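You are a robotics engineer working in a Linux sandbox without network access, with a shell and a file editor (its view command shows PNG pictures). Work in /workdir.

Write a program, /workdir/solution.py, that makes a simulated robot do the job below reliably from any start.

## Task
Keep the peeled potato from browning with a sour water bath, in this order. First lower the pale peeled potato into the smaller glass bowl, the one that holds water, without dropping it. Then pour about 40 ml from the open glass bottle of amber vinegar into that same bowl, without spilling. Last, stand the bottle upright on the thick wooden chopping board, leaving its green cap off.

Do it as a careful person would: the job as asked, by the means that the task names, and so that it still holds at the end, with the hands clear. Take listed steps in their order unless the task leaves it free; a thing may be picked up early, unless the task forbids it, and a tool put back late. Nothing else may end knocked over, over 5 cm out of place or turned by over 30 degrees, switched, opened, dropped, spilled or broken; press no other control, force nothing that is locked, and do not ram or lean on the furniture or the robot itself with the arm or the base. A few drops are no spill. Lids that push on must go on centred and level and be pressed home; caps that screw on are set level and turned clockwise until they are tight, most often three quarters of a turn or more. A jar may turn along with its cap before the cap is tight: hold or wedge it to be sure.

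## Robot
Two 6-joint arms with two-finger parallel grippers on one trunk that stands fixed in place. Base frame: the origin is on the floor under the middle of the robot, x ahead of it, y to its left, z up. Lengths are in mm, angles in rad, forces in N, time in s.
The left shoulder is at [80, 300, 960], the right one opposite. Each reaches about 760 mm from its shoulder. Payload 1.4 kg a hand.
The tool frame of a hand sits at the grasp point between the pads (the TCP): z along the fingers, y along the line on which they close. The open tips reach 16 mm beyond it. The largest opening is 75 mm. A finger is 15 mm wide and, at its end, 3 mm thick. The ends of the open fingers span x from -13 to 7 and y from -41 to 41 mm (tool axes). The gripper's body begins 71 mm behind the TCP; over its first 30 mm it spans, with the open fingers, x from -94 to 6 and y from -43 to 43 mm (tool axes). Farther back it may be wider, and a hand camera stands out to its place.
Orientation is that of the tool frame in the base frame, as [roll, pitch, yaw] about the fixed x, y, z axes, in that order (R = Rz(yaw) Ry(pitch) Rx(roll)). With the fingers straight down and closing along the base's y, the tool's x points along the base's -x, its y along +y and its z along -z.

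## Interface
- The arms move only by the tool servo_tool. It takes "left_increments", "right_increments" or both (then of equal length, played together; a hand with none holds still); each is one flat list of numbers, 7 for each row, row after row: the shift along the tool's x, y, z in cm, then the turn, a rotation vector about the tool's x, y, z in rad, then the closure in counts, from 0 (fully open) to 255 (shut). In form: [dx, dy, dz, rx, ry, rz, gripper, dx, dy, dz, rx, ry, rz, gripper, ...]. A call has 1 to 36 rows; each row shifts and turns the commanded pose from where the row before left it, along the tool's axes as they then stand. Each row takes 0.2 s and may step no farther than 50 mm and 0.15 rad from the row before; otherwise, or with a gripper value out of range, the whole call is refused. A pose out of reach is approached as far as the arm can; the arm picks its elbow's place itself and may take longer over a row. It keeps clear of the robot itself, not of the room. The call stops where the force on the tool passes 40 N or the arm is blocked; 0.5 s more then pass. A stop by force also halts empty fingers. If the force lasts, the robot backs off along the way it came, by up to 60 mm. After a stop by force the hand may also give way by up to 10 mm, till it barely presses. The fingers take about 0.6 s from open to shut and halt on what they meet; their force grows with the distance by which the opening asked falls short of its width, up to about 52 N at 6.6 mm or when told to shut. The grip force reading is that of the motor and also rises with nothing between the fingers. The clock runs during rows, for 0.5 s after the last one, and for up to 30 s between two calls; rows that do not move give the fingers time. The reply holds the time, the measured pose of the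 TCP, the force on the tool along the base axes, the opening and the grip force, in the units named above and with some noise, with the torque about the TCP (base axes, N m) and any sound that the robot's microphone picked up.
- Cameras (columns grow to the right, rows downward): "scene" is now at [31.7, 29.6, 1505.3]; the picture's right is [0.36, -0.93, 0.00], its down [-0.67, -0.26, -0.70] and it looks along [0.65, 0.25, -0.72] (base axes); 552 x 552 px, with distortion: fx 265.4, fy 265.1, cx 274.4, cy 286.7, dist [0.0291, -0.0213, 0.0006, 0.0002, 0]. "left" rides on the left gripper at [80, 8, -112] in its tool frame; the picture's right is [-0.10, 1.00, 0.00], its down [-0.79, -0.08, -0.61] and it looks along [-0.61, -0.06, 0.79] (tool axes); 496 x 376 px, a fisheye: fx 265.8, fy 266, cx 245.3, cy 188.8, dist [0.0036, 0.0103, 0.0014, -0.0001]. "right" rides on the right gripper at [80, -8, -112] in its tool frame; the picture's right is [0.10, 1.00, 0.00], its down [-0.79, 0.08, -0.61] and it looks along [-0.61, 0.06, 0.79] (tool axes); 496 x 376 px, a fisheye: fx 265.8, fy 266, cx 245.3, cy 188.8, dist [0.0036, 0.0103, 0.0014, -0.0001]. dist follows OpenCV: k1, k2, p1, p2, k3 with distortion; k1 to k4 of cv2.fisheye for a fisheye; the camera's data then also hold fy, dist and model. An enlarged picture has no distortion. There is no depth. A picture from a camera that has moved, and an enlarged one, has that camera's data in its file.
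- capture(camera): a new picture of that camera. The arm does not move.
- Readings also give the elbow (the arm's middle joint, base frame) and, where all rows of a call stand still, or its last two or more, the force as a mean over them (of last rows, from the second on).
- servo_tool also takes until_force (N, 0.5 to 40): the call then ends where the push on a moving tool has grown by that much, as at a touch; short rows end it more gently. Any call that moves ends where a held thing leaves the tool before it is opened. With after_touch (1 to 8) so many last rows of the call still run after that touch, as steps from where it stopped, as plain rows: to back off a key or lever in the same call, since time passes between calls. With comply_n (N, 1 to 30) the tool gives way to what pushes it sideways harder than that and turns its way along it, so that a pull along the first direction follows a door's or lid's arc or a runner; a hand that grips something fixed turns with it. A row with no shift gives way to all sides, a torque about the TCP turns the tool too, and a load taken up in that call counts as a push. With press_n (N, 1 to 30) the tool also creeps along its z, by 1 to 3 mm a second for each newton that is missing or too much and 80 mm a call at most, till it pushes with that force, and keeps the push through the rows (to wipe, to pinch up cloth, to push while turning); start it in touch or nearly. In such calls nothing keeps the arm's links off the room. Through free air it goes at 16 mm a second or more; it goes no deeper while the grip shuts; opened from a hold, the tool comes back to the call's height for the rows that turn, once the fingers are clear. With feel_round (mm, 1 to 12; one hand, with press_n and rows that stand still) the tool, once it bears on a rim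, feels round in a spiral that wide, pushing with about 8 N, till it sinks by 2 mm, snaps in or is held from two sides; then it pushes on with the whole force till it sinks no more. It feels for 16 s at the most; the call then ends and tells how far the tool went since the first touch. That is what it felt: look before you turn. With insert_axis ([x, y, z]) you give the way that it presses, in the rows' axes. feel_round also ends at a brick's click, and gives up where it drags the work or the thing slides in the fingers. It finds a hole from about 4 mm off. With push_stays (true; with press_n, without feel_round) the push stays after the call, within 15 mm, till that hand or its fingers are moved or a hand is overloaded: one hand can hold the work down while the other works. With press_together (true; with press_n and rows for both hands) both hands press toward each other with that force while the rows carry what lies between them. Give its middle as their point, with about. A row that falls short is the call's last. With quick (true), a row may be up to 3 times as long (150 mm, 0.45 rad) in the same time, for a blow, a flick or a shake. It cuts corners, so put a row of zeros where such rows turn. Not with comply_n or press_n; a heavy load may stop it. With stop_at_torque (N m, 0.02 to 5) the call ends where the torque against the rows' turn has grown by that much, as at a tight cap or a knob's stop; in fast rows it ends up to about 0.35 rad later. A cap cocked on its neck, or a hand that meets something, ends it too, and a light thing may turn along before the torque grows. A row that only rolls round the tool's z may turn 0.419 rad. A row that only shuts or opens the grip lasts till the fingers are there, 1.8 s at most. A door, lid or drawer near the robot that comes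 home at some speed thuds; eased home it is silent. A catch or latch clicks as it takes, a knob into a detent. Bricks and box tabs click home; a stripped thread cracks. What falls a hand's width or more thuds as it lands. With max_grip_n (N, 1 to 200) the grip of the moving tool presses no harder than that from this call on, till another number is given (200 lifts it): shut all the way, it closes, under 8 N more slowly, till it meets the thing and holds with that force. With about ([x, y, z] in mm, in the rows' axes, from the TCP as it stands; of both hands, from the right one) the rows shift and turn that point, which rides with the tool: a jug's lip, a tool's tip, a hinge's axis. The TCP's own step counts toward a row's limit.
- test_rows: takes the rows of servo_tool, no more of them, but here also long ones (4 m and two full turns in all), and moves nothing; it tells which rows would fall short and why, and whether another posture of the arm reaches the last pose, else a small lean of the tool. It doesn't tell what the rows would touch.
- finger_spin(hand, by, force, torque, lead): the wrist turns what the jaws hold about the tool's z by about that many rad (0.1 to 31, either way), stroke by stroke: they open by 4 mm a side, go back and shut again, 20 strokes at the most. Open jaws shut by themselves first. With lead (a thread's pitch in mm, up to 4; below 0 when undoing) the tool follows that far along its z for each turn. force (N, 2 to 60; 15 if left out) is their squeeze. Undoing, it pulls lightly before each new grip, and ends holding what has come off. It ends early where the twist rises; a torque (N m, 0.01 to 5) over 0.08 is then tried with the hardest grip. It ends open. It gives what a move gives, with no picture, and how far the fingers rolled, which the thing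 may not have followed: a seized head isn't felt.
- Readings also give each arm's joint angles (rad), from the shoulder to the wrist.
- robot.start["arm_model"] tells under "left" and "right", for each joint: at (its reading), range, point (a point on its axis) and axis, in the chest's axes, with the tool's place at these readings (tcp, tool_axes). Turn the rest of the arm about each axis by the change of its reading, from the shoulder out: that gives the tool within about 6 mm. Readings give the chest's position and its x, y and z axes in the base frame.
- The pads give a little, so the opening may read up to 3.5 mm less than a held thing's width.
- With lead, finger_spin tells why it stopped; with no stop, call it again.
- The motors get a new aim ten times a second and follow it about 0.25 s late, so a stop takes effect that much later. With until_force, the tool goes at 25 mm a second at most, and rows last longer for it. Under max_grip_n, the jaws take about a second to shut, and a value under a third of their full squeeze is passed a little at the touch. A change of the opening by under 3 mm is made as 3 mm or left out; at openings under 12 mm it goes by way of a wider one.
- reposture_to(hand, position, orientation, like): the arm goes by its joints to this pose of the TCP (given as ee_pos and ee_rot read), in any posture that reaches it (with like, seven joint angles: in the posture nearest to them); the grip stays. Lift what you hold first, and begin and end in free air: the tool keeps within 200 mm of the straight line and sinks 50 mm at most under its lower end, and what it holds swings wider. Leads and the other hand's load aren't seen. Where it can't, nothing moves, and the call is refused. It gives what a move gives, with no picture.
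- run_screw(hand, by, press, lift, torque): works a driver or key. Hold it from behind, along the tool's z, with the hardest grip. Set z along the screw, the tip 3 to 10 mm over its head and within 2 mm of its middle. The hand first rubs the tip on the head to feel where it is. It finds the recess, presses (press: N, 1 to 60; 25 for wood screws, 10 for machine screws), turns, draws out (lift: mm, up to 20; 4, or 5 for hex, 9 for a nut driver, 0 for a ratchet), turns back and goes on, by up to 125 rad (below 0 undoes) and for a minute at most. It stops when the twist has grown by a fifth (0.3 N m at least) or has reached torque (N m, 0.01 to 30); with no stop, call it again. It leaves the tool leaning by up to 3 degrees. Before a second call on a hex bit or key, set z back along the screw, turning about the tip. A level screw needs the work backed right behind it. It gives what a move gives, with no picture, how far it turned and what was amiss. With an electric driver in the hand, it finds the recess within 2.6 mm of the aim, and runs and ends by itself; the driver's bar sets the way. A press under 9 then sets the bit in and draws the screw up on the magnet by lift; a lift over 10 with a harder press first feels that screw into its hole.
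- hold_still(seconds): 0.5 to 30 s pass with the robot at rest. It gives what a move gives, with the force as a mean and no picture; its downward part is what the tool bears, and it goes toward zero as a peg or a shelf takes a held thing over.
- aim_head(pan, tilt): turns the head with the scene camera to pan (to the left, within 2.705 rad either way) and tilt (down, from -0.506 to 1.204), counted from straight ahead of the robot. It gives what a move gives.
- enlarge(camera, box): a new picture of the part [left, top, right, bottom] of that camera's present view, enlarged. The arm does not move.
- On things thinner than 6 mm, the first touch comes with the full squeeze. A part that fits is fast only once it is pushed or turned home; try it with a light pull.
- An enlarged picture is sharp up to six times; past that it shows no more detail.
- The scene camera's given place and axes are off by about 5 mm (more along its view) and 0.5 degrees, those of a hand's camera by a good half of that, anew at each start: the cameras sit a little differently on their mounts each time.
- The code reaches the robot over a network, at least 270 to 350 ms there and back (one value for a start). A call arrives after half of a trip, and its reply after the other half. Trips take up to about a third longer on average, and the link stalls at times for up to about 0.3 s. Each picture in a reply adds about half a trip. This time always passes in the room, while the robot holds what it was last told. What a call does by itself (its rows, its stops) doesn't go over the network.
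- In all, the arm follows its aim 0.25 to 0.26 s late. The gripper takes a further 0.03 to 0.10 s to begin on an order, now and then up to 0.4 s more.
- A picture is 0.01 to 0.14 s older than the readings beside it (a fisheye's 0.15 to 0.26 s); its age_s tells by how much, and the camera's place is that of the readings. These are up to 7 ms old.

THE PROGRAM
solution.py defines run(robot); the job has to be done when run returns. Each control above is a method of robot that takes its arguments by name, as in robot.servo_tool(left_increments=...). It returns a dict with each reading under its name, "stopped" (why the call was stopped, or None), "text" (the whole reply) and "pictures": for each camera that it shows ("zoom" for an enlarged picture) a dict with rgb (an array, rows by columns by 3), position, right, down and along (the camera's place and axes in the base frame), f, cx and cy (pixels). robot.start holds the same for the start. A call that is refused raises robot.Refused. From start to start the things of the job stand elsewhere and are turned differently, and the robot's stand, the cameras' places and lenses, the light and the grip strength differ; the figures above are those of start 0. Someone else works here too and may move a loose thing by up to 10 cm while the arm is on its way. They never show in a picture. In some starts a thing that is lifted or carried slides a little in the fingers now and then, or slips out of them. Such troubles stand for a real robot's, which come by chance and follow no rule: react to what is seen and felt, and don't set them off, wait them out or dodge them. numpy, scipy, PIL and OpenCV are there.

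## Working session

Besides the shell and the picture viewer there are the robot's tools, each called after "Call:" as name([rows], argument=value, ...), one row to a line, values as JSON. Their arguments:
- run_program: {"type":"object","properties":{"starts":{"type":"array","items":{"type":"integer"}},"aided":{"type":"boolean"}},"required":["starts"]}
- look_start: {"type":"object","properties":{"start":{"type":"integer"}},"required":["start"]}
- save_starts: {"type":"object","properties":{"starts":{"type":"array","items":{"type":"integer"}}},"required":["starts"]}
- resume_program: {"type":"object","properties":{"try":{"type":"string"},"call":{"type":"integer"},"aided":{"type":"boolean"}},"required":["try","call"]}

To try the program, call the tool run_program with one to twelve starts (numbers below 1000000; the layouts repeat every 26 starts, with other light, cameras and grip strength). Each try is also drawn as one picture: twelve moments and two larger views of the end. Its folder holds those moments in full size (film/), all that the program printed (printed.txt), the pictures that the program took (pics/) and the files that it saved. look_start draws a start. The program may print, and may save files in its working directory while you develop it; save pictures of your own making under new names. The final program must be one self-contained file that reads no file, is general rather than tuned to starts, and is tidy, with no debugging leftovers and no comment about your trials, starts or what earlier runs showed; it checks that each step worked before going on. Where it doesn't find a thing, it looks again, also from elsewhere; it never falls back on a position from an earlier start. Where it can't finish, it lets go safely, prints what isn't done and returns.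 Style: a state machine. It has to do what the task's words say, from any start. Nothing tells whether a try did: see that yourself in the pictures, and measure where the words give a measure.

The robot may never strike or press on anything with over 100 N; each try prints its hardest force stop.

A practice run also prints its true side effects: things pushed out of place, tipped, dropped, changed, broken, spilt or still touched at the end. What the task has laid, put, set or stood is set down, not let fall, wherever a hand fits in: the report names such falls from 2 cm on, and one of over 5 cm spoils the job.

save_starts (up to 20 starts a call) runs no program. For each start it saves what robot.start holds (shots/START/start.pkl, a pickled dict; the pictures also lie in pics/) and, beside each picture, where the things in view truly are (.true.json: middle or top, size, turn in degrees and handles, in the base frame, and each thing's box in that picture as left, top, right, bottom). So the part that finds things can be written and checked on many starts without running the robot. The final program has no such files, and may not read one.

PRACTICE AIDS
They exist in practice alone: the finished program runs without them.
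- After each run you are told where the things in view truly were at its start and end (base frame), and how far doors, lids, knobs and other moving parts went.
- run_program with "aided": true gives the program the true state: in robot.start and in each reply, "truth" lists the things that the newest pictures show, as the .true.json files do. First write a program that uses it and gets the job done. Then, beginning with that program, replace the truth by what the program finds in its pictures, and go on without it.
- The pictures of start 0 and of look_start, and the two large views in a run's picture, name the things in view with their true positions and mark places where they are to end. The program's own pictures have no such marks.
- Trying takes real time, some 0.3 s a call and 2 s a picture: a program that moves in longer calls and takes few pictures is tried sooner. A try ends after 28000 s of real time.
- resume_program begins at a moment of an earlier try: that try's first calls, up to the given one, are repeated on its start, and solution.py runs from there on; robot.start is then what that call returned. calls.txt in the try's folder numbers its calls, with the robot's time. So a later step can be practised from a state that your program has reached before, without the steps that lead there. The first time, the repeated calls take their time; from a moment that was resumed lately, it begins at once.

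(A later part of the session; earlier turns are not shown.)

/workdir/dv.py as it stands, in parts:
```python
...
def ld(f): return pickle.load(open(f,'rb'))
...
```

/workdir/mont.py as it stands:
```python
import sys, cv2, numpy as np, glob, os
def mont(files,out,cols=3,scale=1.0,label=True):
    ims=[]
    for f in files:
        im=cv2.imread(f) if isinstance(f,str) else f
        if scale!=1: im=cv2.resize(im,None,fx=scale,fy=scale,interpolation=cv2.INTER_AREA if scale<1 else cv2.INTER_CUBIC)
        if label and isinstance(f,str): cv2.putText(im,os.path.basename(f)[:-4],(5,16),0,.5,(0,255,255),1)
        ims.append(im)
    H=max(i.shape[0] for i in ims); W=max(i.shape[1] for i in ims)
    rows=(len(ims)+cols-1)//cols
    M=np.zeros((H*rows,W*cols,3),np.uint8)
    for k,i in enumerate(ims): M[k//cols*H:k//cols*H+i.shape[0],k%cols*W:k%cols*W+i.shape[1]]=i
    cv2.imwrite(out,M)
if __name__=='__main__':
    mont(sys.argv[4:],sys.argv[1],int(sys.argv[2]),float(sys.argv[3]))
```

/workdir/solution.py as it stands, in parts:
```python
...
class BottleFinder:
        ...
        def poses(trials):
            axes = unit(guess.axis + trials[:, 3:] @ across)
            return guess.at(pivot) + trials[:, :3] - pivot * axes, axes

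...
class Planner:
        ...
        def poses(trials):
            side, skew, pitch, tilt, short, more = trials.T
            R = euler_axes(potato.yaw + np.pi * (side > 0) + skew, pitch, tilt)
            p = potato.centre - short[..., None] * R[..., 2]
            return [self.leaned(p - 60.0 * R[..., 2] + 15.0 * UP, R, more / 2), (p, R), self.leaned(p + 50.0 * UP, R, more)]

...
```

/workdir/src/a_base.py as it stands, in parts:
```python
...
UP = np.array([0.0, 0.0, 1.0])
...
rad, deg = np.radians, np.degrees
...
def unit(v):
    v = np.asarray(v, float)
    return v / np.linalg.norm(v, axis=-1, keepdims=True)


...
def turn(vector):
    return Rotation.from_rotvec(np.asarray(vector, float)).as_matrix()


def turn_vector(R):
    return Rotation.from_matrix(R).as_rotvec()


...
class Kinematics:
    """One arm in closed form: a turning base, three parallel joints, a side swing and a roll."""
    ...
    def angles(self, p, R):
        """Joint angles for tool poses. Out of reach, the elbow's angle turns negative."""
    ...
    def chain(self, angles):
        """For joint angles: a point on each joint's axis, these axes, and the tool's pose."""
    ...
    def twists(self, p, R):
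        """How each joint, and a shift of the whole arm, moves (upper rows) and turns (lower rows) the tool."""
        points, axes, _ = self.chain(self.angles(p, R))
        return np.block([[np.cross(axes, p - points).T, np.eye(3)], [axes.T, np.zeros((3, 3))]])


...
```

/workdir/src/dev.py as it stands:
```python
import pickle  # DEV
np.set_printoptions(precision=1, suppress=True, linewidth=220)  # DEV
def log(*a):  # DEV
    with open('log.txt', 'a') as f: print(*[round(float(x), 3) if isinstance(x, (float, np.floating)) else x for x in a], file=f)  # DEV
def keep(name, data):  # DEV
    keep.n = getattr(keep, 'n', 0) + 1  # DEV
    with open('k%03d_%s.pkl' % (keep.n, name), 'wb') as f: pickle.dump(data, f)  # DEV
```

View /workdir/dbg/a.png

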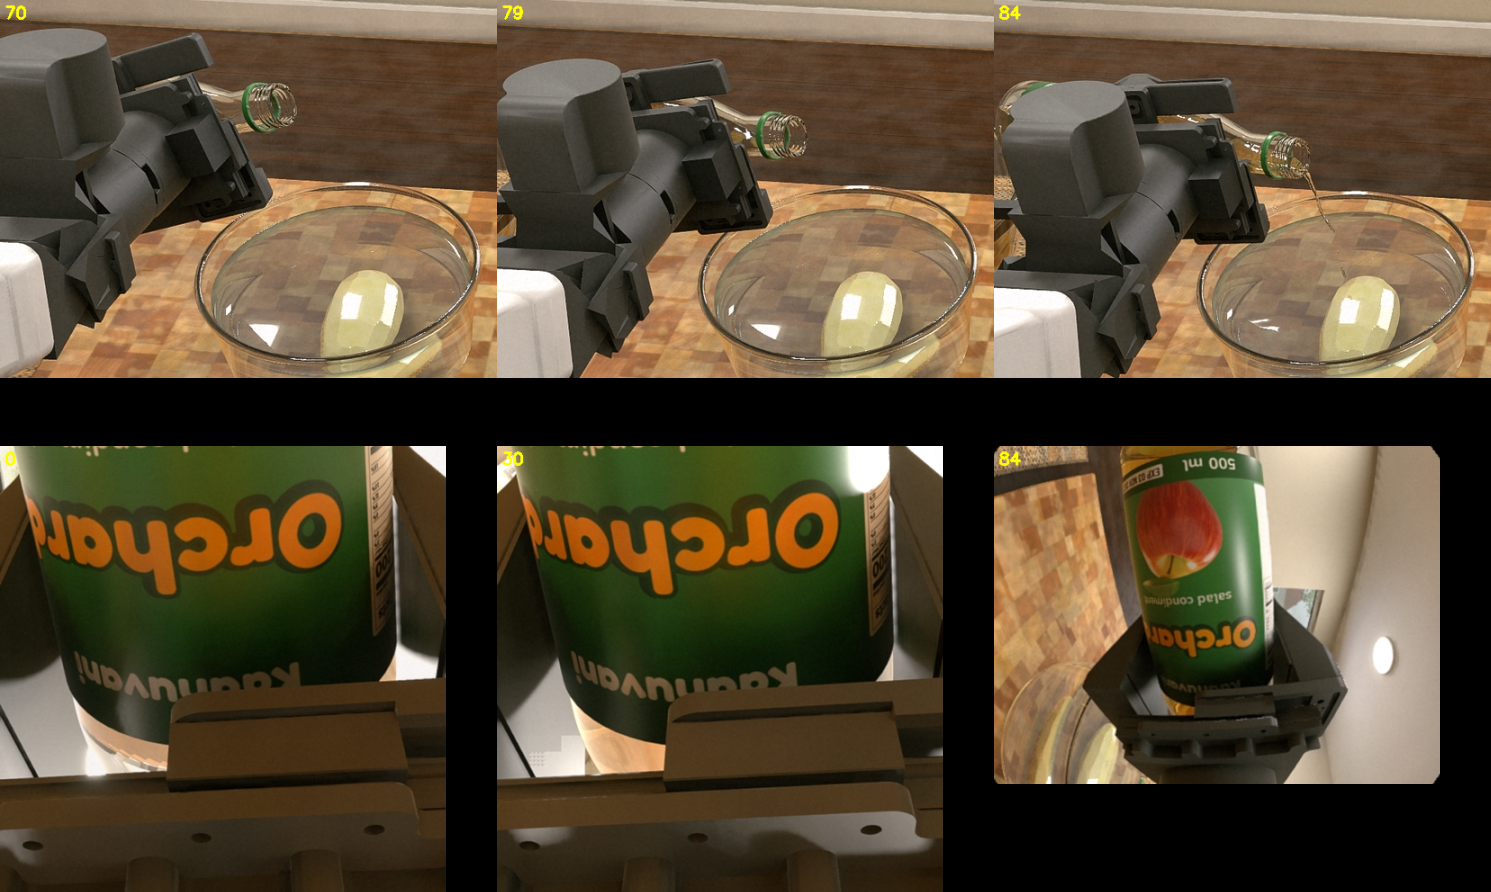

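```bash
cd /workdir; sed -n '64,74p' runs/008_start2/calls.txt; cat > src/z_x4.py <<'E'

def run(robot):
    rec = []
    def rd(r): return np.array(r['left_ee_pos']), Rotation.from_euler('xyz', r['left_ee_rot']).as_matrix()
    rec.append(('start', None, {k: v for k, v in robot.start.items() if k not in ('pictures',)}))
    p, R = rd(robot.start)
    C = [p, R]
    def cmd(name, dp=(0, 0, 0), dw=(0, 0, 0), n=1, **o):
        rows = []
        for k in range(n):
            p1, R1 = C[0] + np.array(dp) / n, turn(np.array(dw) / n) @ C[1]
            rows += [*(C[1].T @ (p1 - C[0]) / 10), *turn_vector(C[1].T @ R1), 255]
            C[:] = p1, R1
        r = robot.servo_tool(left_increments=[float(x) for x in rows], **o)
        rec.append((name, (C[0].copy(), C[1].copy()), r))
    def still(s):
        rec.append(('still', (C[0].copy(), C[1].copy()), robot.hold_still(seconds=s)))
    n = unit(np.cross(UP, p - [60, 300, 0]))
    cmd('zero'); cmd('up60', (0, 0, 60), -0.1 * n, 8); still(2); cmd('zero'); cmd('zero', n=5)
    cmd('up40', (0, 0, 40), n=5); still(2); cmd('zero'); cmd('zero', n=5); cmd('zero', n=5)
    cmd('back', (-40, 40, 30), n=6); cmd('zero')
    for k in range(4): cmd('up3', (0, 0, 3))
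    for k in range(8): cmd('dn3', (0, 0, -3))
    cmd('up30', (0, 0, 30), n=4); cmd('dn30', (0, 0, -30), n=4); cmd('up30 slow', (0, 0, 30), n=16); cmd('dn30 slow', (0, 0, -30), n=16)
    cmd('pitch up', dw=-0.15 * n, n=5); cmd('pitch dn', dw=0.15 * n, n=5); still(3)
    cmd('grip opt', n=3, max_grip_n=200); cmd('until', (0, 0, 2), n=2, until_force=20); cmd('zero', n=3)
    z = C[1][:, 2]
    for k in range(4): cmd('roll', dw=0.01 * z)
    for k in range(6): cmd('roll-', dw=-0.01 * z)
    keep('rec', rec)
E
cat src/a_base.py src/dev.py src/z_x4.py > solution.py
```

```text
64 106.5 s servo_tool
65 107.6 s servo_tool
66 108.8 s servo_tool
67 109.9 s servo_tool
68 110.3 s capture
69 113.0 s servo_tool
70 113.4 s capture
71 116.1 s servo_tool
72 118.4 s servo_tool
73 120.5 s servo_tool
74 121.6 s servo_tool
```

Call:
resume_program(try="008_start2", call=69)

```text
start 2: the program ran to its end; ended at 185 s after 44 calls; force stops 0; side effects: vinegar is still touched; picture: runs/009_start2/film.png
truly, at the start (base frame, mm): peeled potato middle [572.0, 62.0, 983.0], turned 0.0 degrees; glass water bowl middle [590.0, 218.0, 1003.0], turned 90.0 degrees; vinegar bottle middle [526.0, -140.0, 1038.0], turned -116.0 degrees; chopping board middle [590.0, 228.0, 940.0], turned 90.0 degrees; woven placemat middle [609.0, -202.0, 921.0], its own corners [[849.0, -398.0, 921.0], [849.0, -7.0, 921.0], [369.0, -8.0, 921.0], [372.0, -396.0, 921.0]], 100% lying open; lid middle [650.0, -180.0, 929.0], turned 90.0 degrees; potato middle [575.0, 607.0, 997.0], turned 33.0 degrees; potato middle [602.0, 555.0, 1008.0], turned -175.0 degrees; potato middle [577.0, 670.0, 976.0], turned 84.0 degrees; saucepan lid middle [492.0, -652.0, 1035.0], turned -70.0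 degrees; saucepan middle [520.0, -730.0, 969.0], turned -70.0 degrees; woven placemat middle [609.0, 664.0, 921.0], its own corners [[849.0, 469.0, 921.0], [849.0, 859.0, 921.0], [369.0, 859.0, 921.0], [369.0, 469.0, 921.0]], 100% lying open; large glass bowl middle [642.0, 634.0, 979.0], turned 90.0 degrees
truly, at the end (base frame, mm): peeled potato middle [576.0, 203.0, 989.0], turned 3.0 degrees; glass water bowl middle [590.0, 218.0, 1003.0], turned 90.0 degrees; vinegar bottle middle [480.0, -94.0, 1039.0], turned -112.0 degrees; chopping board middle [590.0, 228.0, 940.0], turned 90.0 degrees; woven placemat middle [609.0, -203.0, 921.0], its own corners [[849.0, -398.0, 921.0], [849.0, -8.0, 921.0], [369.0, -8.0, 921.0], [371.0, -396.0, 921.0]], 100% lying open; lid middle [650.0, -180.0, 929.0], turned 90.0 degrees; saucepan lid middle [492.0, -652.0, 1035.0], turned -70.0 degrees; saucepan middle [520.0, -730.0, 969.0], turned -70.0 degrees
```

```bash
cd /workdir; cat > t13.py <<'E'
from dv import *
rec=ld(glob.glob('runs/009_start2/k001*')[0]); S=rec[0][2]; K=Kinematics(S['arm_model']['left'],np.array(S['chest position']))
def rd(r): return np.array(r['left_ee_pos']), Rotation.from_euler('xyz', r['left_ee_rot']).as_matrix()
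a0=K.angles(*rd(S))
for name,C,r in rec[1:]:
    a=K.angles(*rd(r)); print(name.ljust(9),'dz %5.1f'%(rd(r)[0][2]-rd(S)[0][2]),'err',rd(r)[0]-C[0],'dq',np.round(1000*(a-a0)).astype(int),'q-qc',np.round(1000*(a-K.angles(*C))).astype(int),'Fz',r['left_contact_force'][2])
print([k for k in rec[3][2] if 'left' in k]); print(rec[2][2]['text'][:300])
E
python3 t13.py
```

```text
zero      dz   0.0 err [0. 0. 0.] dq [ 0  2 -6  6  1 -1] q-qc [ 0  2 -6  6  1 -1] Fz 2.1
up60      dz   2.2 err [ -5.    6.1 -57.8] dq [  3  -8 -24  70  -7   4] q-qc [  4  48  36  55 -10   0] Fz -5.7
still     dz   2.4 err [ -5.2   6.2 -57.6] dq [  3  -9 -22  70  -7   4] q-qc [  4  47  38  55 -10   0] Fz -6.6
zero      dz   2.4 err [ -5.2   6.3 -57.6] dq [  3 -10 -22  70  -7   4] q-qc [  4  46  38  54 -10   0] Fz -6.6
zero      dz   2.4 err [ -5.3   6.3 -57.6] dq [  2  -9 -22  70  -5   3] q-qc [ 3 46 38 55 -7  0] Fz -6.1
up40      dz  23.3 err [-12.3  12.8 -76.7] dq [   3  178 -536  495   -8    4] q-qc [  3  67   8 163 -10   1] Fz -5.9
still     dz  12.5 err [-10.7  11.6 -87.5] dq [   3  177 -495  466   -9    4] q-qc [  4  65  49 134 -12   1] Fz -5.2
zero      dz  12.6 err [-10.7  11.6 -87.4] dq [   3  178 -497  467   -9    4] q-qc [  4  66  47 136 -12   1] Fz -5.1
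zero      dz  12.6 err [-10.8  11.6 -87.4] dq [   3  176 -494  465   -9    4] q-qc [  4  64  50 134 -12   1] Fz -6.5
zero      dz  12.6 err [-10.8  11.6 -87.4] dq [   3  176 -494  465   -9    4] q-qc [  4  64  50 134 -12   1] Fz -5.6
back      dz  23.5 err [ -11.9   12.2 -106.5] dq [   4 -210  134  267  -10   10] q-qc [  3  88  71 133 -12   6] Fz -10.7
zero      dz   2.2 err [ -19.    19.6 -127.8] dq [   4 -193  144  319  -10   10] q-qc [  4 105  80 185 -12   6] Fz -12.5
up3       dz   0.1 err [ -17.7   18.2 -132.9] dq [   5 -175  115  338  -14   11] q-qc [  5 118  74 187 -15   7] Fz -10.8
up3       dz   4.2 err [ -18.    17.3 -131.8] dq [   3 -166   84  363  -13    9] q-qc [  3 120  65 196 -15   5] Fz -11.3
up3       dz   5.8 err [ -17.3   16.6 -133.2] dq [   3 -157   62  377  -13   10] q-qc [  3 122  67 194 -14   6] Fz -11.9
up3       dz   8.1 err [ -16.3   16.2 -133.9] dq [   5 -150   39  392  -16   11] q-qc [  5 123  68 191 -18   7] Fz -13.8
dn3       dz   8.5 err [ -16.3   16.3 -130.5] dq [   5 -150   37  393  -16   11] q-qc [  5 130  42 210 -18   7] Fz -5.0
dn3       dz   1.8 err [ -16.9   17.5 -134.2] dq [   5 -155   69  374  -15   10] q-qc [  5 132  50 207 -17   6] Fz -2.4
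dn3       dz   0.2 err [ -15.6   15.5 -132.8] dq [   5 -156   83  351  -16   10] q-qc [  5 137  42 200 -18   6] Fz -3.5
dn3       dz  -0.1 err [ -14.5   14.2 -130.1] dq [   4 -160   98  329  -15   10] q-qc [  4 138  34 195 -17   6] Fz -2.0
dn3       dz  -0.2 err [ -13.8   14.3 -127.2] dq [   6 -170  121  306  -16   10] q-qc [  5 134  37 187 -18   6] Fz -1.9
dn3       dz  -0.4 err [ -13.7   14.2 -124.4] dq [   5 -177  138  289  -16   10] q-qc [  5 131  34 185 -17   6] Fz -1.8
dn3       dz  -0.4 err [ -14.2   14.3 -121.4] dq [   5 -190  165  265  -17   10] q-qc [  5 123  41 177 -19   6] Fz -0.7
dn3       dz  -0.6 err [ -14.2   14.2 -118.6] dq [   5 -195  178  253  -17   10] q-qc [  5 122  34 179 -19   6] Fz -0.9
up30      dz  13.7 err [ -15.5   15.3 -134.3] dq [   5 -132  -15  430  -16   10] q-qc [  5 124  67 193 -18   6] Fz -13.6
dn30      dz  -0.4 err [ -14.5   14.2 -118.4] dq [   4 -198  183  249  -15    9] q-qc [  4 119  40 175 -17   5] Fz -0.5
up30 slow dz  16.3 err [ -14.6   13.3 -131.7] dq [   4 -117  -50  448  -17    9] q-qc [  3 138  33 211 -18   5] Fz -10.5
dn30 slow dz  -0.5 err [ -13.9   14.1 -118.5] dq [   5 -196  179  250  -16    9] q-qc [  5 122  36 176 -18   5] Fz -1.1
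pitch up  dz  -0.8 err [ -15.9   14.8 -118.8] dq [   4 -322  476  -61  -18    7] q-qc [  6 100  45 200 -23  -3] Fz -0.9
pitch dn  dz  -0.6 err [ -17.8   16.3 -118.6] dq [   4 -216  212  240  -17    6] q-qc [  4 101  69 166 -19   2] Fz -9.7
still     dz  -0.4 err [ -17.7   16.2 -118.4] dq [   4 -218  215  236  -17    6] q-qc [  4 100  72 163 -18   2] Fz -8.3
grip opt  dz  -0.4 err [ -17.7   16.2 -118.4] dq [   4 -218  215  236  -17    6] q-qc [  4 100  72 163 -18   2] Fz -7.0
until     dz  -0.3 err [ -17.5   16.6 -120.3] dq [   5 -214  206  245  -18    6] q-qc [  5 101  76 162 -20   2] Fz -7.7
zero      dz  -0.3 err [ -17.4   16.6 -120.3] dq [   5 -214  206  245  -18    6] q-qc [  5 101  75 162 -20   2] Fz -7.9
roll      dz  -0.4 err [ -17.5   16.2 -120.4] dq [   4 -214  207  243  -17    9] q-qc [  5 100  77 159 -19  -5] Fz -7.4
roll      dz  -0.3 err [ -17.6   16.2 -120.3] dq [   4 -212  203  248  -19   10] q-qc [  6 101  74 163 -22 -13] Fz -8.4
roll      dz  -0.5 err [ -18.3   15.8 -120.5] dq [   2 -211  201  250  -17   18] q-qc [  4 102  74 165 -21 -15] Fz -6.8
roll      dz  -0.5 err [ -17.9   15.5 -120.5] dq [   2 -210  199  250  -20   28] q-qc [  5 103  72 164 -25 -14] Fz -7.8
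roll-     dz  -0.5 err [ -18.1   15.5 -120.5] dq [   2 -210  200  249  -20   26] q-qc [  4 103  72 165 -24  -7] Fz -7.0
roll-     dz  -0.5 err [ -18.    15.7 -120.5] dq [   3 -211  201  249  -23   26] q-qc [  5 102  73 164 -26   3] Fz -6.7
roll-     dz  -0.6 err [ -18.5   16.3 -120.6] dq [   3 -208  193  261  -20   16] q-qc [  4 106  63 177 -23   2] Fz -7.5
roll-     dz  -0.3 err [ -18.4   16.5 -120.3] dq [   4 -209  194  261  -20   12] q-qc [  4 105  63 177 -22   8] Fz -5.3
roll-     dz  -0.5 err [ -18.2   16.8 -120.5] dq [   5 -207  190  265  -21    6] q-qc [  4 108  58 182 -22  12] Fz -7.8
roll-     dz  -0.6 err [ -18.1   17.2 -120.6] dq [   6 -210  196  260  -19   -4] q-qc [  4 106  63 178 -19  12] Fz -5.5
['left_ee_pos', 'left_ee_rot', 'left_contact_force', 'left_mean force', 'left_moment', 'left_gripper_width', 'left_finger_force', 'left_joint angles', 'left_elbow']
time_s: 116.6
left_ee_pos: [549.7, -140.2, 1004.2]
left_ee_rot: [-3.124, 1.07, 2.611]
left_contact_force: [0.4, -0.2, -5.7]
left_moment: [-0.16, -0.18, 0.08]
left_gripper_width: 62.0
left_finger_force: 51.2
left_joint angles: [0.773, 0.864, 0.0, 0.84, 0.379, 1.766, 0.119]
left_elbow: [218.0, 146.1, 
```

```bash
cd /workdir; cat >> t13.py <<'E'
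print()
np.set_printoptions(precision=2)
for name,C,r in rec[1:]:
    a=K.angles(*rd(r)); J=K.twists(*rd(r))[:,:6]; tau=J.T@np.r_[np.array(r['left_contact_force'])/1000,r['left_moment']]
    print(name.ljust(9),'q-qc',np.round(1000*(a-K.angles(*C))).astype(int),'tau',tau,'t',r['time_s'])
E
python3 t13.py | sed -n '58,200p'
```

```text
still     q-qc [  4  47  38  55 -10   0] tau [ 0.12  3.98  2.57  0.9  -0.06 -0.03] t 119.7
zero      q-qc [  4  46  38  54 -10   0] tau [ 0.13  3.95  2.39  0.69 -0.08 -0.04] t 120.8
zero      q-qc [ 3 46 38 55 -7  0] tau [-0.4   3.69  2.17  0.6  -0.16 -0.04] t 122.7
up40      q-qc [  3  67   8 163 -10   1] tau [0.07 3.36 2.51 1.57 0.01 0.  ] t 124.6
still     q-qc [  4  65  49 134 -12   1] tau [-0.54  3.77  1.46 -0.59 -0.34 -0.08] t 127.4
zero      q-qc [  4  66  47 136 -12   1] tau [-0.51  3.69  1.46 -0.51 -0.35 -0.06] t 128.6
zero      q-qc [  4  64  50 134 -12   1] tau [-1.01  4.46  2.05 -0.14 -0.46 -0.14] t 130.5
zero      q-qc [  4  64  50 134 -12   1] tau [ 0.04  3.97  1.63 -0.46 -0.17 -0.08] t 132.4
back      q-qc [  3  88  71 133 -12   6] tau [0.43 4.77 6.44 4.4  0.21 0.15] t 135.0
zero      q-qc [  4 105  80 185 -12   6] tau [0.67 6.07 7.34 4.74 0.24 0.15] t 136.1
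up3       q-qc [  5 118  74 187 -15   7] tau [0.24 5.62 5.67 3.3  0.05 0.11] t 137.1
up3       q-qc [  3 120  65 196 -15   5] tau [-0.4   5.69  5.96  3.59 -0.14  0.02] t 138.2
up3       q-qc [  3 122  67 194 -14   6] tau [0.28 5.98 6.25 3.8  0.07 0.11] t 139.3
up3       q-qc [  5 123  68 191 -18   7] tau [0.59 6.72 7.67 5.05 0.17 0.14] t 140.5
dn3       q-qc [  5 130  42 210 -18   7] tau [0.29 2.75 1.94 0.72 0.07 0.09] t 141.6
dn3       q-qc [  5 132  50 207 -17   6] tau [-0.87  1.99 -0.91 -2.03 -0.35 -0.09] t 142.8
dn3       q-qc [  5 137  42 200 -18   6] tau [-0.71  2.28  0.2  -0.95 -0.3  -0.07] t 144.0
dn3       q-qc [  4 138  34 195 -17   6] tau [-0.26  1.51 -0.5  -1.3  -0.17 -0.06] t 145.1
dn3       q-qc [  5 134  37 187 -18   6] tau [-0.35  1.41 -0.42 -1.14 -0.16 -0.1 ] t 146.2
dn3       q-qc [  5 131  34 185 -17   6] tau [-0.1   1.43 -0.48 -1.17 -0.1  -0.01] t 147.3
dn3       q-qc [  5 123  41 177 -19   6] tau [-1.    0.88 -1.09 -1.5  -0.4  -0.1 ] t 148.4
dn3       q-qc [  5 122  34 179 -19   6] tau [-0.62  0.98 -0.67 -1.07 -0.26 -0.05] t 149.5
up30      q-qc [  5 124  67 193 -18   6] tau [0.13 6.65 7.19 4.7  0.03 0.13] t 151.2
dn30      q-qc [  4 119  40 175 -17   5] tau [-0.36  0.75 -1.23 -1.57 -0.21 -0.1 ] t 152.9
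up30 slow q-qc [  3 138  33 211 -18   5] tau [0.54 5.25 5.11 3.1  0.14 0.08] t 157.0
dn30 slow q-qc [  5 122  36 176 -18   5] tau [-0.35  1.03 -0.83 -1.3  -0.21 -0.03] t 161.1
pitch up  q-qc [  6 100  45 200 -23  -3] tau [-0.62  0.96 -0.36 -0.48 -0.29 -0.11] t 163.0
pitch dn  q-qc [  4 101  69 166 -19   2] tau [0.07 4.83 5.44 3.22 0.02 0.04] t 164.9
still     q-qc [  4 100  72 163 -18   2] tau [0.15 4.14 4.27 2.32 0.01 0.08] t 168.9
grip opt  q-qc [  4 100  72 163 -18   2] tau [-0.07  3.44  3.89  2.28  0.    0.05] t 170.4
until     q-qc [  5 101  76 162 -20   2] tau [0.03 3.84 4.03 2.25 0.03 0.06] t 171.7
zero      q-qc [  5 101  75 162 -20   2] tau [0.3  3.84 4.36 2.57 0.12 0.09] t 173.2
roll      q-qc [  5 100  77 159 -19  -5] tau [ 0.5   3.62  4.27  2.6   0.16 -0.01] t 174.3
roll      q-qc [  6 101  74 163 -22 -13] tau [ 0.44  4.14  4.8   2.91  0.13 -0.01] t 175.4
roll      q-qc [  4 102  74 165 -21 -15] tau [ 0.73  3.41  3.81  2.27  0.2  -0.01] t 176.5
roll      q-qc [  5 103  72 164 -25 -14] tau [ 0.54  3.86  4.41  2.64  0.13 -0.01] t 177.6
roll-     q-qc [  4 103  72 165 -24  -7] tau [0.57 3.54 3.83 2.22 0.12 0.07] t 178.7
roll-     q-qc [  5 102  73 164 -26   3] tau [ 0.38  3.44  3.4   1.82 -0.01  0.04] t 179.9
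roll-     q-qc [  4 106  63 177 -23   2] tau [0.41 3.8  4.35 2.66 0.07 0.08] t 181.0
roll-     q-qc [  4 105  63 177 -22   8] tau [-0.4   2.82  2.45  1.17 -0.18  0.08] t 182.1
roll-     q-qc [  4 108  58 182 -22  12] tau [ 0.11  3.98  4.26  2.48 -0.01  0.11] t 183.3
roll-     q-qc [  4 106  63 178 -19  12] tau [-0.36  2.94  2.52  1.19 -0.1   0.07] t 184.4
```

```bash
cd /workdir; cat > src/z_x4.py <<'E'

def run(robot):
    rec = []
    S = robot.start; K = Kinematics(S['arm_model']['left'], np.array(S['chest position']))
    def rd(r): return np.array(r['left_ee_pos']), Rotation.from_euler('xyz', r['left_ee_rot']).as_matrix()
    p, R = rd(S); C = [p, R]; T = [p, R]
    com = R.T @ (-15 * UP) + [0, 0, -20]
    KP = np.array([80, 80, 80, 25, 25, 25.])
    def sag(p, R, m):
        J = K.twists(p, R)[:, :6]; F = -9.81 * m * UP
        return J.T @ np.r_[F, np.cross(R @ com, F)] / 1000 / KP
    def cmd(name, poses, masses=None):
        rows = []
        for k, (p1, R1) in enumerate(poses):
            s = sag(p1, R1, .65 if masses is None else masses[k])
            pc, Rc = K.chain(K.angles(p1, R1) - s)[2]
            rows += [*(C[1].T @ (pc - C[0]) / 10), *turn_vector(C[1].T @ Rc), 255]
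            C[:] = pc, Rc
        T[:] = poses[-1]
        r = robot.servo_tool(left_increments=[float(x) for x in rows])
        rec.append((name, tuple(T), tuple(C), s, r))
    def step(name, dp=(0, 0, 0), dw=(0, 0, 0), n=1):
        cmd(name, [(T[0] + np.array(dp) * k / n, turn(np.array(dw) * k / n) @ T[1]) for k in range(1, n + 1)])
    def still(s):
        rec.append(('still', tuple(T), tuple(C), rec[-1][3], robot.hold_still(seconds=s)))
    cmd('load', [(p, R)] * 8, np.linspace(0, .65, 8))
    step('lift', (-30, 30, 50), n=8); step('zero'); step('lift', (-50, 50, 60), n=8); step('zero'); still(1)
    a, b = K.angles(*T), K.angles(np.array([600., 330, 1130]), turn(UP * .6) @ R)
    cmd('travel', [K.chain(a + (b - a) * t)[2] for t in (1 - np.cos(np.linspace(0, np.pi, 25)[1:])) / 2]); step('zero')
    for k in range(6): step('up3', (0, 0, 3))
    for k in range(8): step('dn3', (0, 0, -3))
    step('up30', (0, 0, 30), n=4); step('dn30', (0, 0, -30), n=4); step('up30 slow', (0, 0, 30), n=16); step('dn30 slow', (0, 0, -30), n=16)
    h = unit(T[1][:, 2] * [1, 1, 0])
    step('tilt', dw=h * 1.1, n=12); step('zero')
    for k in range(5): step('tilt+', dw=h * .006)
    for k in range(5): step('tilt-', dw=-h * .006)
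    step('untilt', dw=-h * .6, n=8); step('tilt', dw=h * .6, n=8); step('untilt', dw=-h * 1.1, n=12)
    keep('rec', (S['arm_model'], S['chest position'], rec))
E
cat src/a_base.py src/dev.py src/z_x4.py > solution.py
cat > t13.py <<'E'
from dv import *
M,ch,rec=ld(sorted(glob.glob('runs/*_start2/k001_rec*'))[-1]); K=Kinematics(M['left'],np.array(ch))
def rd(r): return np.array(r['left_ee_pos']), Rotation.from_euler('xyz', r['left_ee_rot']).as_matrix()
I=lambda x:np.round(x).astype(int)
for name,T,C,s,r in rec:
    a=K.angles(*rd(r)); print(name.ljust(9),'err',rd(r)[0]-T[0],deg(turn_vector(rd(r)[1]@T[1].T)),'sag',I(1000*s),'q-qt',I(1000*(a-K.angles(*T))),'Fz',r['left_contact_force'][2])
E
```

```text
(no output)
```

Call:
resume_program(try="008_start2", call=69)

```text
start 2: the program ran to its end; ended at 183 s after 41 calls; force stops 0; side effects: water bowl was pushed out of place; vinegar is still touched; picture: runs/010_start2/film.png
truly, at the start (base frame, mm): peeled potato middle [572.0, 62.0, 983.0], turned 0.0 degrees; glass water bowl middle [590.0, 218.0, 1003.0], turned 90.0 degrees; vinegar bottle middle [526.0, -140.0, 1038.0], turned -116.0 degrees; chopping board middle [590.0, 228.0, 940.0], turned 90.0 degrees; woven placemat middle [609.0, -202.0, 921.0], its own corners [[849.0, -398.0, 921.0], [849.0, -7.0, 921.0], [369.0, -8.0, 921.0], [372.0, -396.0, 921.0]], 100% lying open; lid middle [650.0, -180.0, 929.0], turned 90.0 degrees; potato middle [575.0, 607.0, 997.0], turned 33.0 degrees; potato middle [602.0, 555.0, 1008.0], turned -175.0 degrees; potato middle [577.0, 670.0, 976.0], turned 84.0 degrees; saucepan lid middle [492.0, -652.0, 1035.0], turned -70.0 degrees; saucepan middle [520.0, -730.0, 969.0], turned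 -70.0 degrees; woven placemat middle [609.0, 664.0, 921.0], its own corners [[849.0, 469.0, 921.0], [849.0, 859.0, 921.0], [369.0, 859.0, 921.0], [369.0, 469.0, 921.0]], 100% lying open; large glass bowl middle [642.0, 634.0, 979.0], turned 90.0 degrees
truly, at the end (base frame, mm): glass water bowl middle [654.0, 351.0, 1003.0], turned 53.0 degrees; vinegar bottle middle [572.0, 334.0, 1164.0], turned -76.0 degrees; chopping board middle [591.0, 228.0, 940.0], turned 90.0 degrees; potato middle [602.0, 555.0, 1008.0], turned -175.0 degrees; saucepan lid middle [492.0, -652.0, 1035.0], turned -70.0 degrees; potato middle [675.0, 566.0, 992.0], turned 46.0 degrees; saucepan middle [520.0, -730.0, 969.0], turned -70.0 degrees; large glass bowl middle [642.0, 634.0, 979.0], turned 90.0 degrees; woven placemat middle [609.0, 664.0, 921.0], its own corners [[849.0, 469.0, 921.0], [849.0, 859.0, 921.0], [369.0, 859.0, 921.0], [369.0, 469.0, 921.0]], 100% lying open; potato middle [622.0, 723.0, 1022.0], turned -175.0 degrees
```

```bash
cd /workdir; python3 t13.py
```

```text
load      err [-0.2  1.   2.6] [-0.2  0.1 -0.1] sag [ 0 50 34 45 -3  0] q-qt [ 2 -6  0  5 -6 -2] Fz -3.0
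lift      err [ -7.7   9.9 -33.4] [ 4.5  4.9 -0.1] sag [ 0 47 34 45 -3  0] q-qt [ 5 24  9 82 -8  0] Fz -5.8
zero      err [ -8.    9.6 -33.3] [ 4.5  4.9 -0.1] sag [ 0 47 34 45 -3  0] q-qt [ 4 24  9 83 -7  0] Fz -7.7
lift      err [ -2.4   4.7 -22.9] [ 3.6  4.  -0.3] sag [ 0 41 34 45 -3  0] q-qt [  7  37 -30  86 -13   3] Fz -7.8
zero      err [ -2.7   4.8 -23.3] [ 3.7  4.1 -0.2] sag [ 0 41 34 45 -3  0] q-qt [  6  38 -31  88 -10   2] Fz -4.9
still     err [ -2.9   4.8 -23.3] [ 3.7  4.1 -0.2] sag [ 0 41 34 45 -3  0] q-qt [  5  37 -30  88 -10   2] Fz -4.8
travel    err [-19.  -27.3 -29.3] [-3.8  8.9 -3.7] sag [ 0 40 34 45  0  0] q-qt [-28  25 -30 163 -63 -32] Fz -4.6
zero      err [-19.  -27.3 -29.3] [-3.8  8.9 -3.7] sag [ 0 40 34 45  0  0] q-qt [-28  25 -30 163 -63 -32] Fz -5.3
up3       err [-19.3 -26.7 -32.4] [-3.8  9.1 -3.8] sag [ 0 40 33 45  0  0] q-qt [-26  22 -15 153 -65 -30] Fz -11.0
up3       err [-20.6 -21.9 -30.8] [-3.1  9.1 -2.7] sag [ 0 40 33 45  0  0] q-qt [-23  19 -19 161 -45 -27] Fz -14.1
up3       err [-21.4 -18.6 -29.5] [-2.8  8.9 -2.3] sag [ 0 40 33 45  0  0] q-qt [-19  14 -16 159 -40 -23] Fz -9.8
up3       err [-21.6 -16.5 -28.5] [-2.5  8.8 -2.3] sag [ 0 40 33 45  0  0] q-qt [-15  12 -16 158 -40 -18] Fz -15.7
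up3       err [-22.1 -14.6 -25.4] [-2.   8.4 -1.8] sag [ 0 40 33 45  0  0] q-qt [-15   8 -19 159 -29 -15] Fz -12.1
up3       err [-21.9 -14.2 -28. ] [-1.9  8.6 -1.7] sag [ 0 40 33 45  0  0] q-qt [-15   9 -11 154 -27 -15] Fz -14.2
dn3       err [-21.9 -14.  -24.6] [-1.9  8.6 -1.7] sag [ 0 40 33 45  0  0] q-qt [-15  14 -33 170 -27 -14] Fz -3.9
dn3       err [-21.8 -13.7 -22.8] [-1.9  8.6 -1.8] sag [ 0 40 33 45  0  0] q-qt [-14  17 -45 179 -27 -13] Fz -2.5
dn3       err [-22.1 -13.7 -20. ] [-1.8  8.3 -1.8] sag [ 0 40 33 45  0  0] q-qt [-14  15 -49 181 -27 -13] Fz 0.7
dn3       err [-21.1 -14.1 -17.3] [-1.9  7.9 -1.9] sag [ 0 40 33 45  0  0] q-qt [-14  15 -56 180 -29 -14] Fz 0.5
dn3       err [-19.8 -14.2 -15.8] [-1.9  7.5 -1.9] sag [ 0 40 33 45  0  0] q-qt [-15  15 -57 174 -29 -13] Fz -0.8
dn3       err [-18.6 -14.  -18.7] [-1.9  7.5 -2. ] sag [ 0 40 34 45  0  0] q-qt [-14  16 -46 162 -32 -11] Fz -1.3
dn3       err [-18.3 -14.  -15.9] [-1.8  7.4 -2. ] sag [ 0 40 34 45  0  0] q-qt [-14  18 -57 169 -32 -11] Fz -0.2
dn3       err [-18.7 -14.  -12.8] [-1.9  6.9 -2. ] sag [ 0 40 34 45  0  0] q-qt [-14  11 -55 165 -32 -12] Fz 1.8
up30      err [-12.3  -2.2 -11.8] [-0.1  4.5 -0.2] sag [ 0 40 33 45  0  0] q-qt [ -3   4 -18  93   0   3] Fz -12.7
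dn30      err [-10.1  -1.3  -2. ] [ 0.1  3.6 -0.3] sag [ 0 40 34 45  0  0] q-qt [ -2   9 -54 108   0   7] Fz 0.8
up30 slow err [-11.3  -0.6 -13.1] [ 0.2  5.  -0.2] sag [ 0 40 33 45  0  0] q-qt [ -1  17 -38 109   2   8] Fz -11.6
dn30 slow err [-5.7  0.  -2.6] [ 0.3  3.2 -0.1] sag [ 0 40 34 45  0  0] q-qt [ -1  22 -63  97   3   8] Fz -5.5
tilt      err [ -2.7   1.  -14.5] [-0.3  4.6 -0.6] sag [  0  39  32  40  -8 -13] q-qt [  7   8 -19  99 -23 -17] Fz -2.5
zero      err [ -2.7   1.2 -14. ] [-0.2  4.3 -0.6] sag [  0  39  32  40  -8 -13] q-qt [  6   7 -14  89 -21 -13] Fz -4.9
tilt+     err [ -2.4   1.3 -14.1] [-0.3  4.3 -0.7] sag [  0  39  32  40  -8 -13] q-qt [  8   6 -13  88 -25 -14] Fz -5.2
tilt+     err [ -2.3   1.4 -14.1] [-0.4  4.4 -0.7] sag [  0  39  32  40  -8 -13] q-qt [  8   7 -17  94 -26 -17] Fz -5.6
tilt+     err [ -1.7   1.2 -13.7] [-0.4  4.2 -0.8] sag [  0  39  32  40  -8 -13] q-qt [  8   7 -15  88 -27 -15] Fz -8.4
tilt+     err [ -1.8   1.2 -13.5] [-0.5  4.2 -0.9] sag [  0  39  32  39  -8 -13] q-qt [  9   5 -16  91 -29 -17] Fz -5.4
tilt+     err [ -1.8   1.3 -13.4] [-0.6  4.3 -0.9] sag [  0  39  32  39  -8 -13] q-qt [  9   5 -19  97 -31 -20] Fz -4.7
tilt-     err [ -1.8   1.3 -13.5] [-0.3  4.3 -0.9] sag [  0  39  32  39  -8 -13] q-qt [  8   6 -16  91 -29 -13] Fz -5.2
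tilt-     err [ -2.    1.2 -14.2] [ 0.1  4.5 -1. ] sag [  0  39  32  40  -8 -13] q-qt [  8   6 -12  87 -27  -6] Fz -4.6
tilt-     err [ -2.3   1.6 -14.2] [ 0.3  4.3 -0.6] sag [  0  39  32  40  -8 -13] q-qt [  6   7  -9  78 -19  -4] Fz -5.0
tilt-     err [ -2.4   1.8 -14.5] [ 0.5  4.3 -0.7] sag [  0  39  32  40  -8 -13] q-qt [  7   7  -5  74 -19   0] Fz -6.7
tilt-     err [ -3.2   2.5 -16.1] [ 0.3  4.4 -0.4] sag [  0  39  32  40  -8 -13] q-qt [  7   7  -3  76 -17  -6] Fz -9.0
untilt    err [-5.   4.7 -4.7] [1.8 2.9 0. ] sag [ 0 40 33 44 -7 -7] q-qt [  4   9 -22  58   9  28] Fz -12.8
tilt      err [ -3.1   2.5 -10.2] [-0.3  4.2 -0.6] sag [  0  39  32  40  -8 -13] q-qt [  9   3 -23  99 -24 -15] Fz -5.0
untilt    err [-6.7  4.5 -2.5] [1.8 2.4 0.4] sag [ 0 40 34 45  0  0] q-qt [  1   4 -27  63  20  27] Fz -10.7
```

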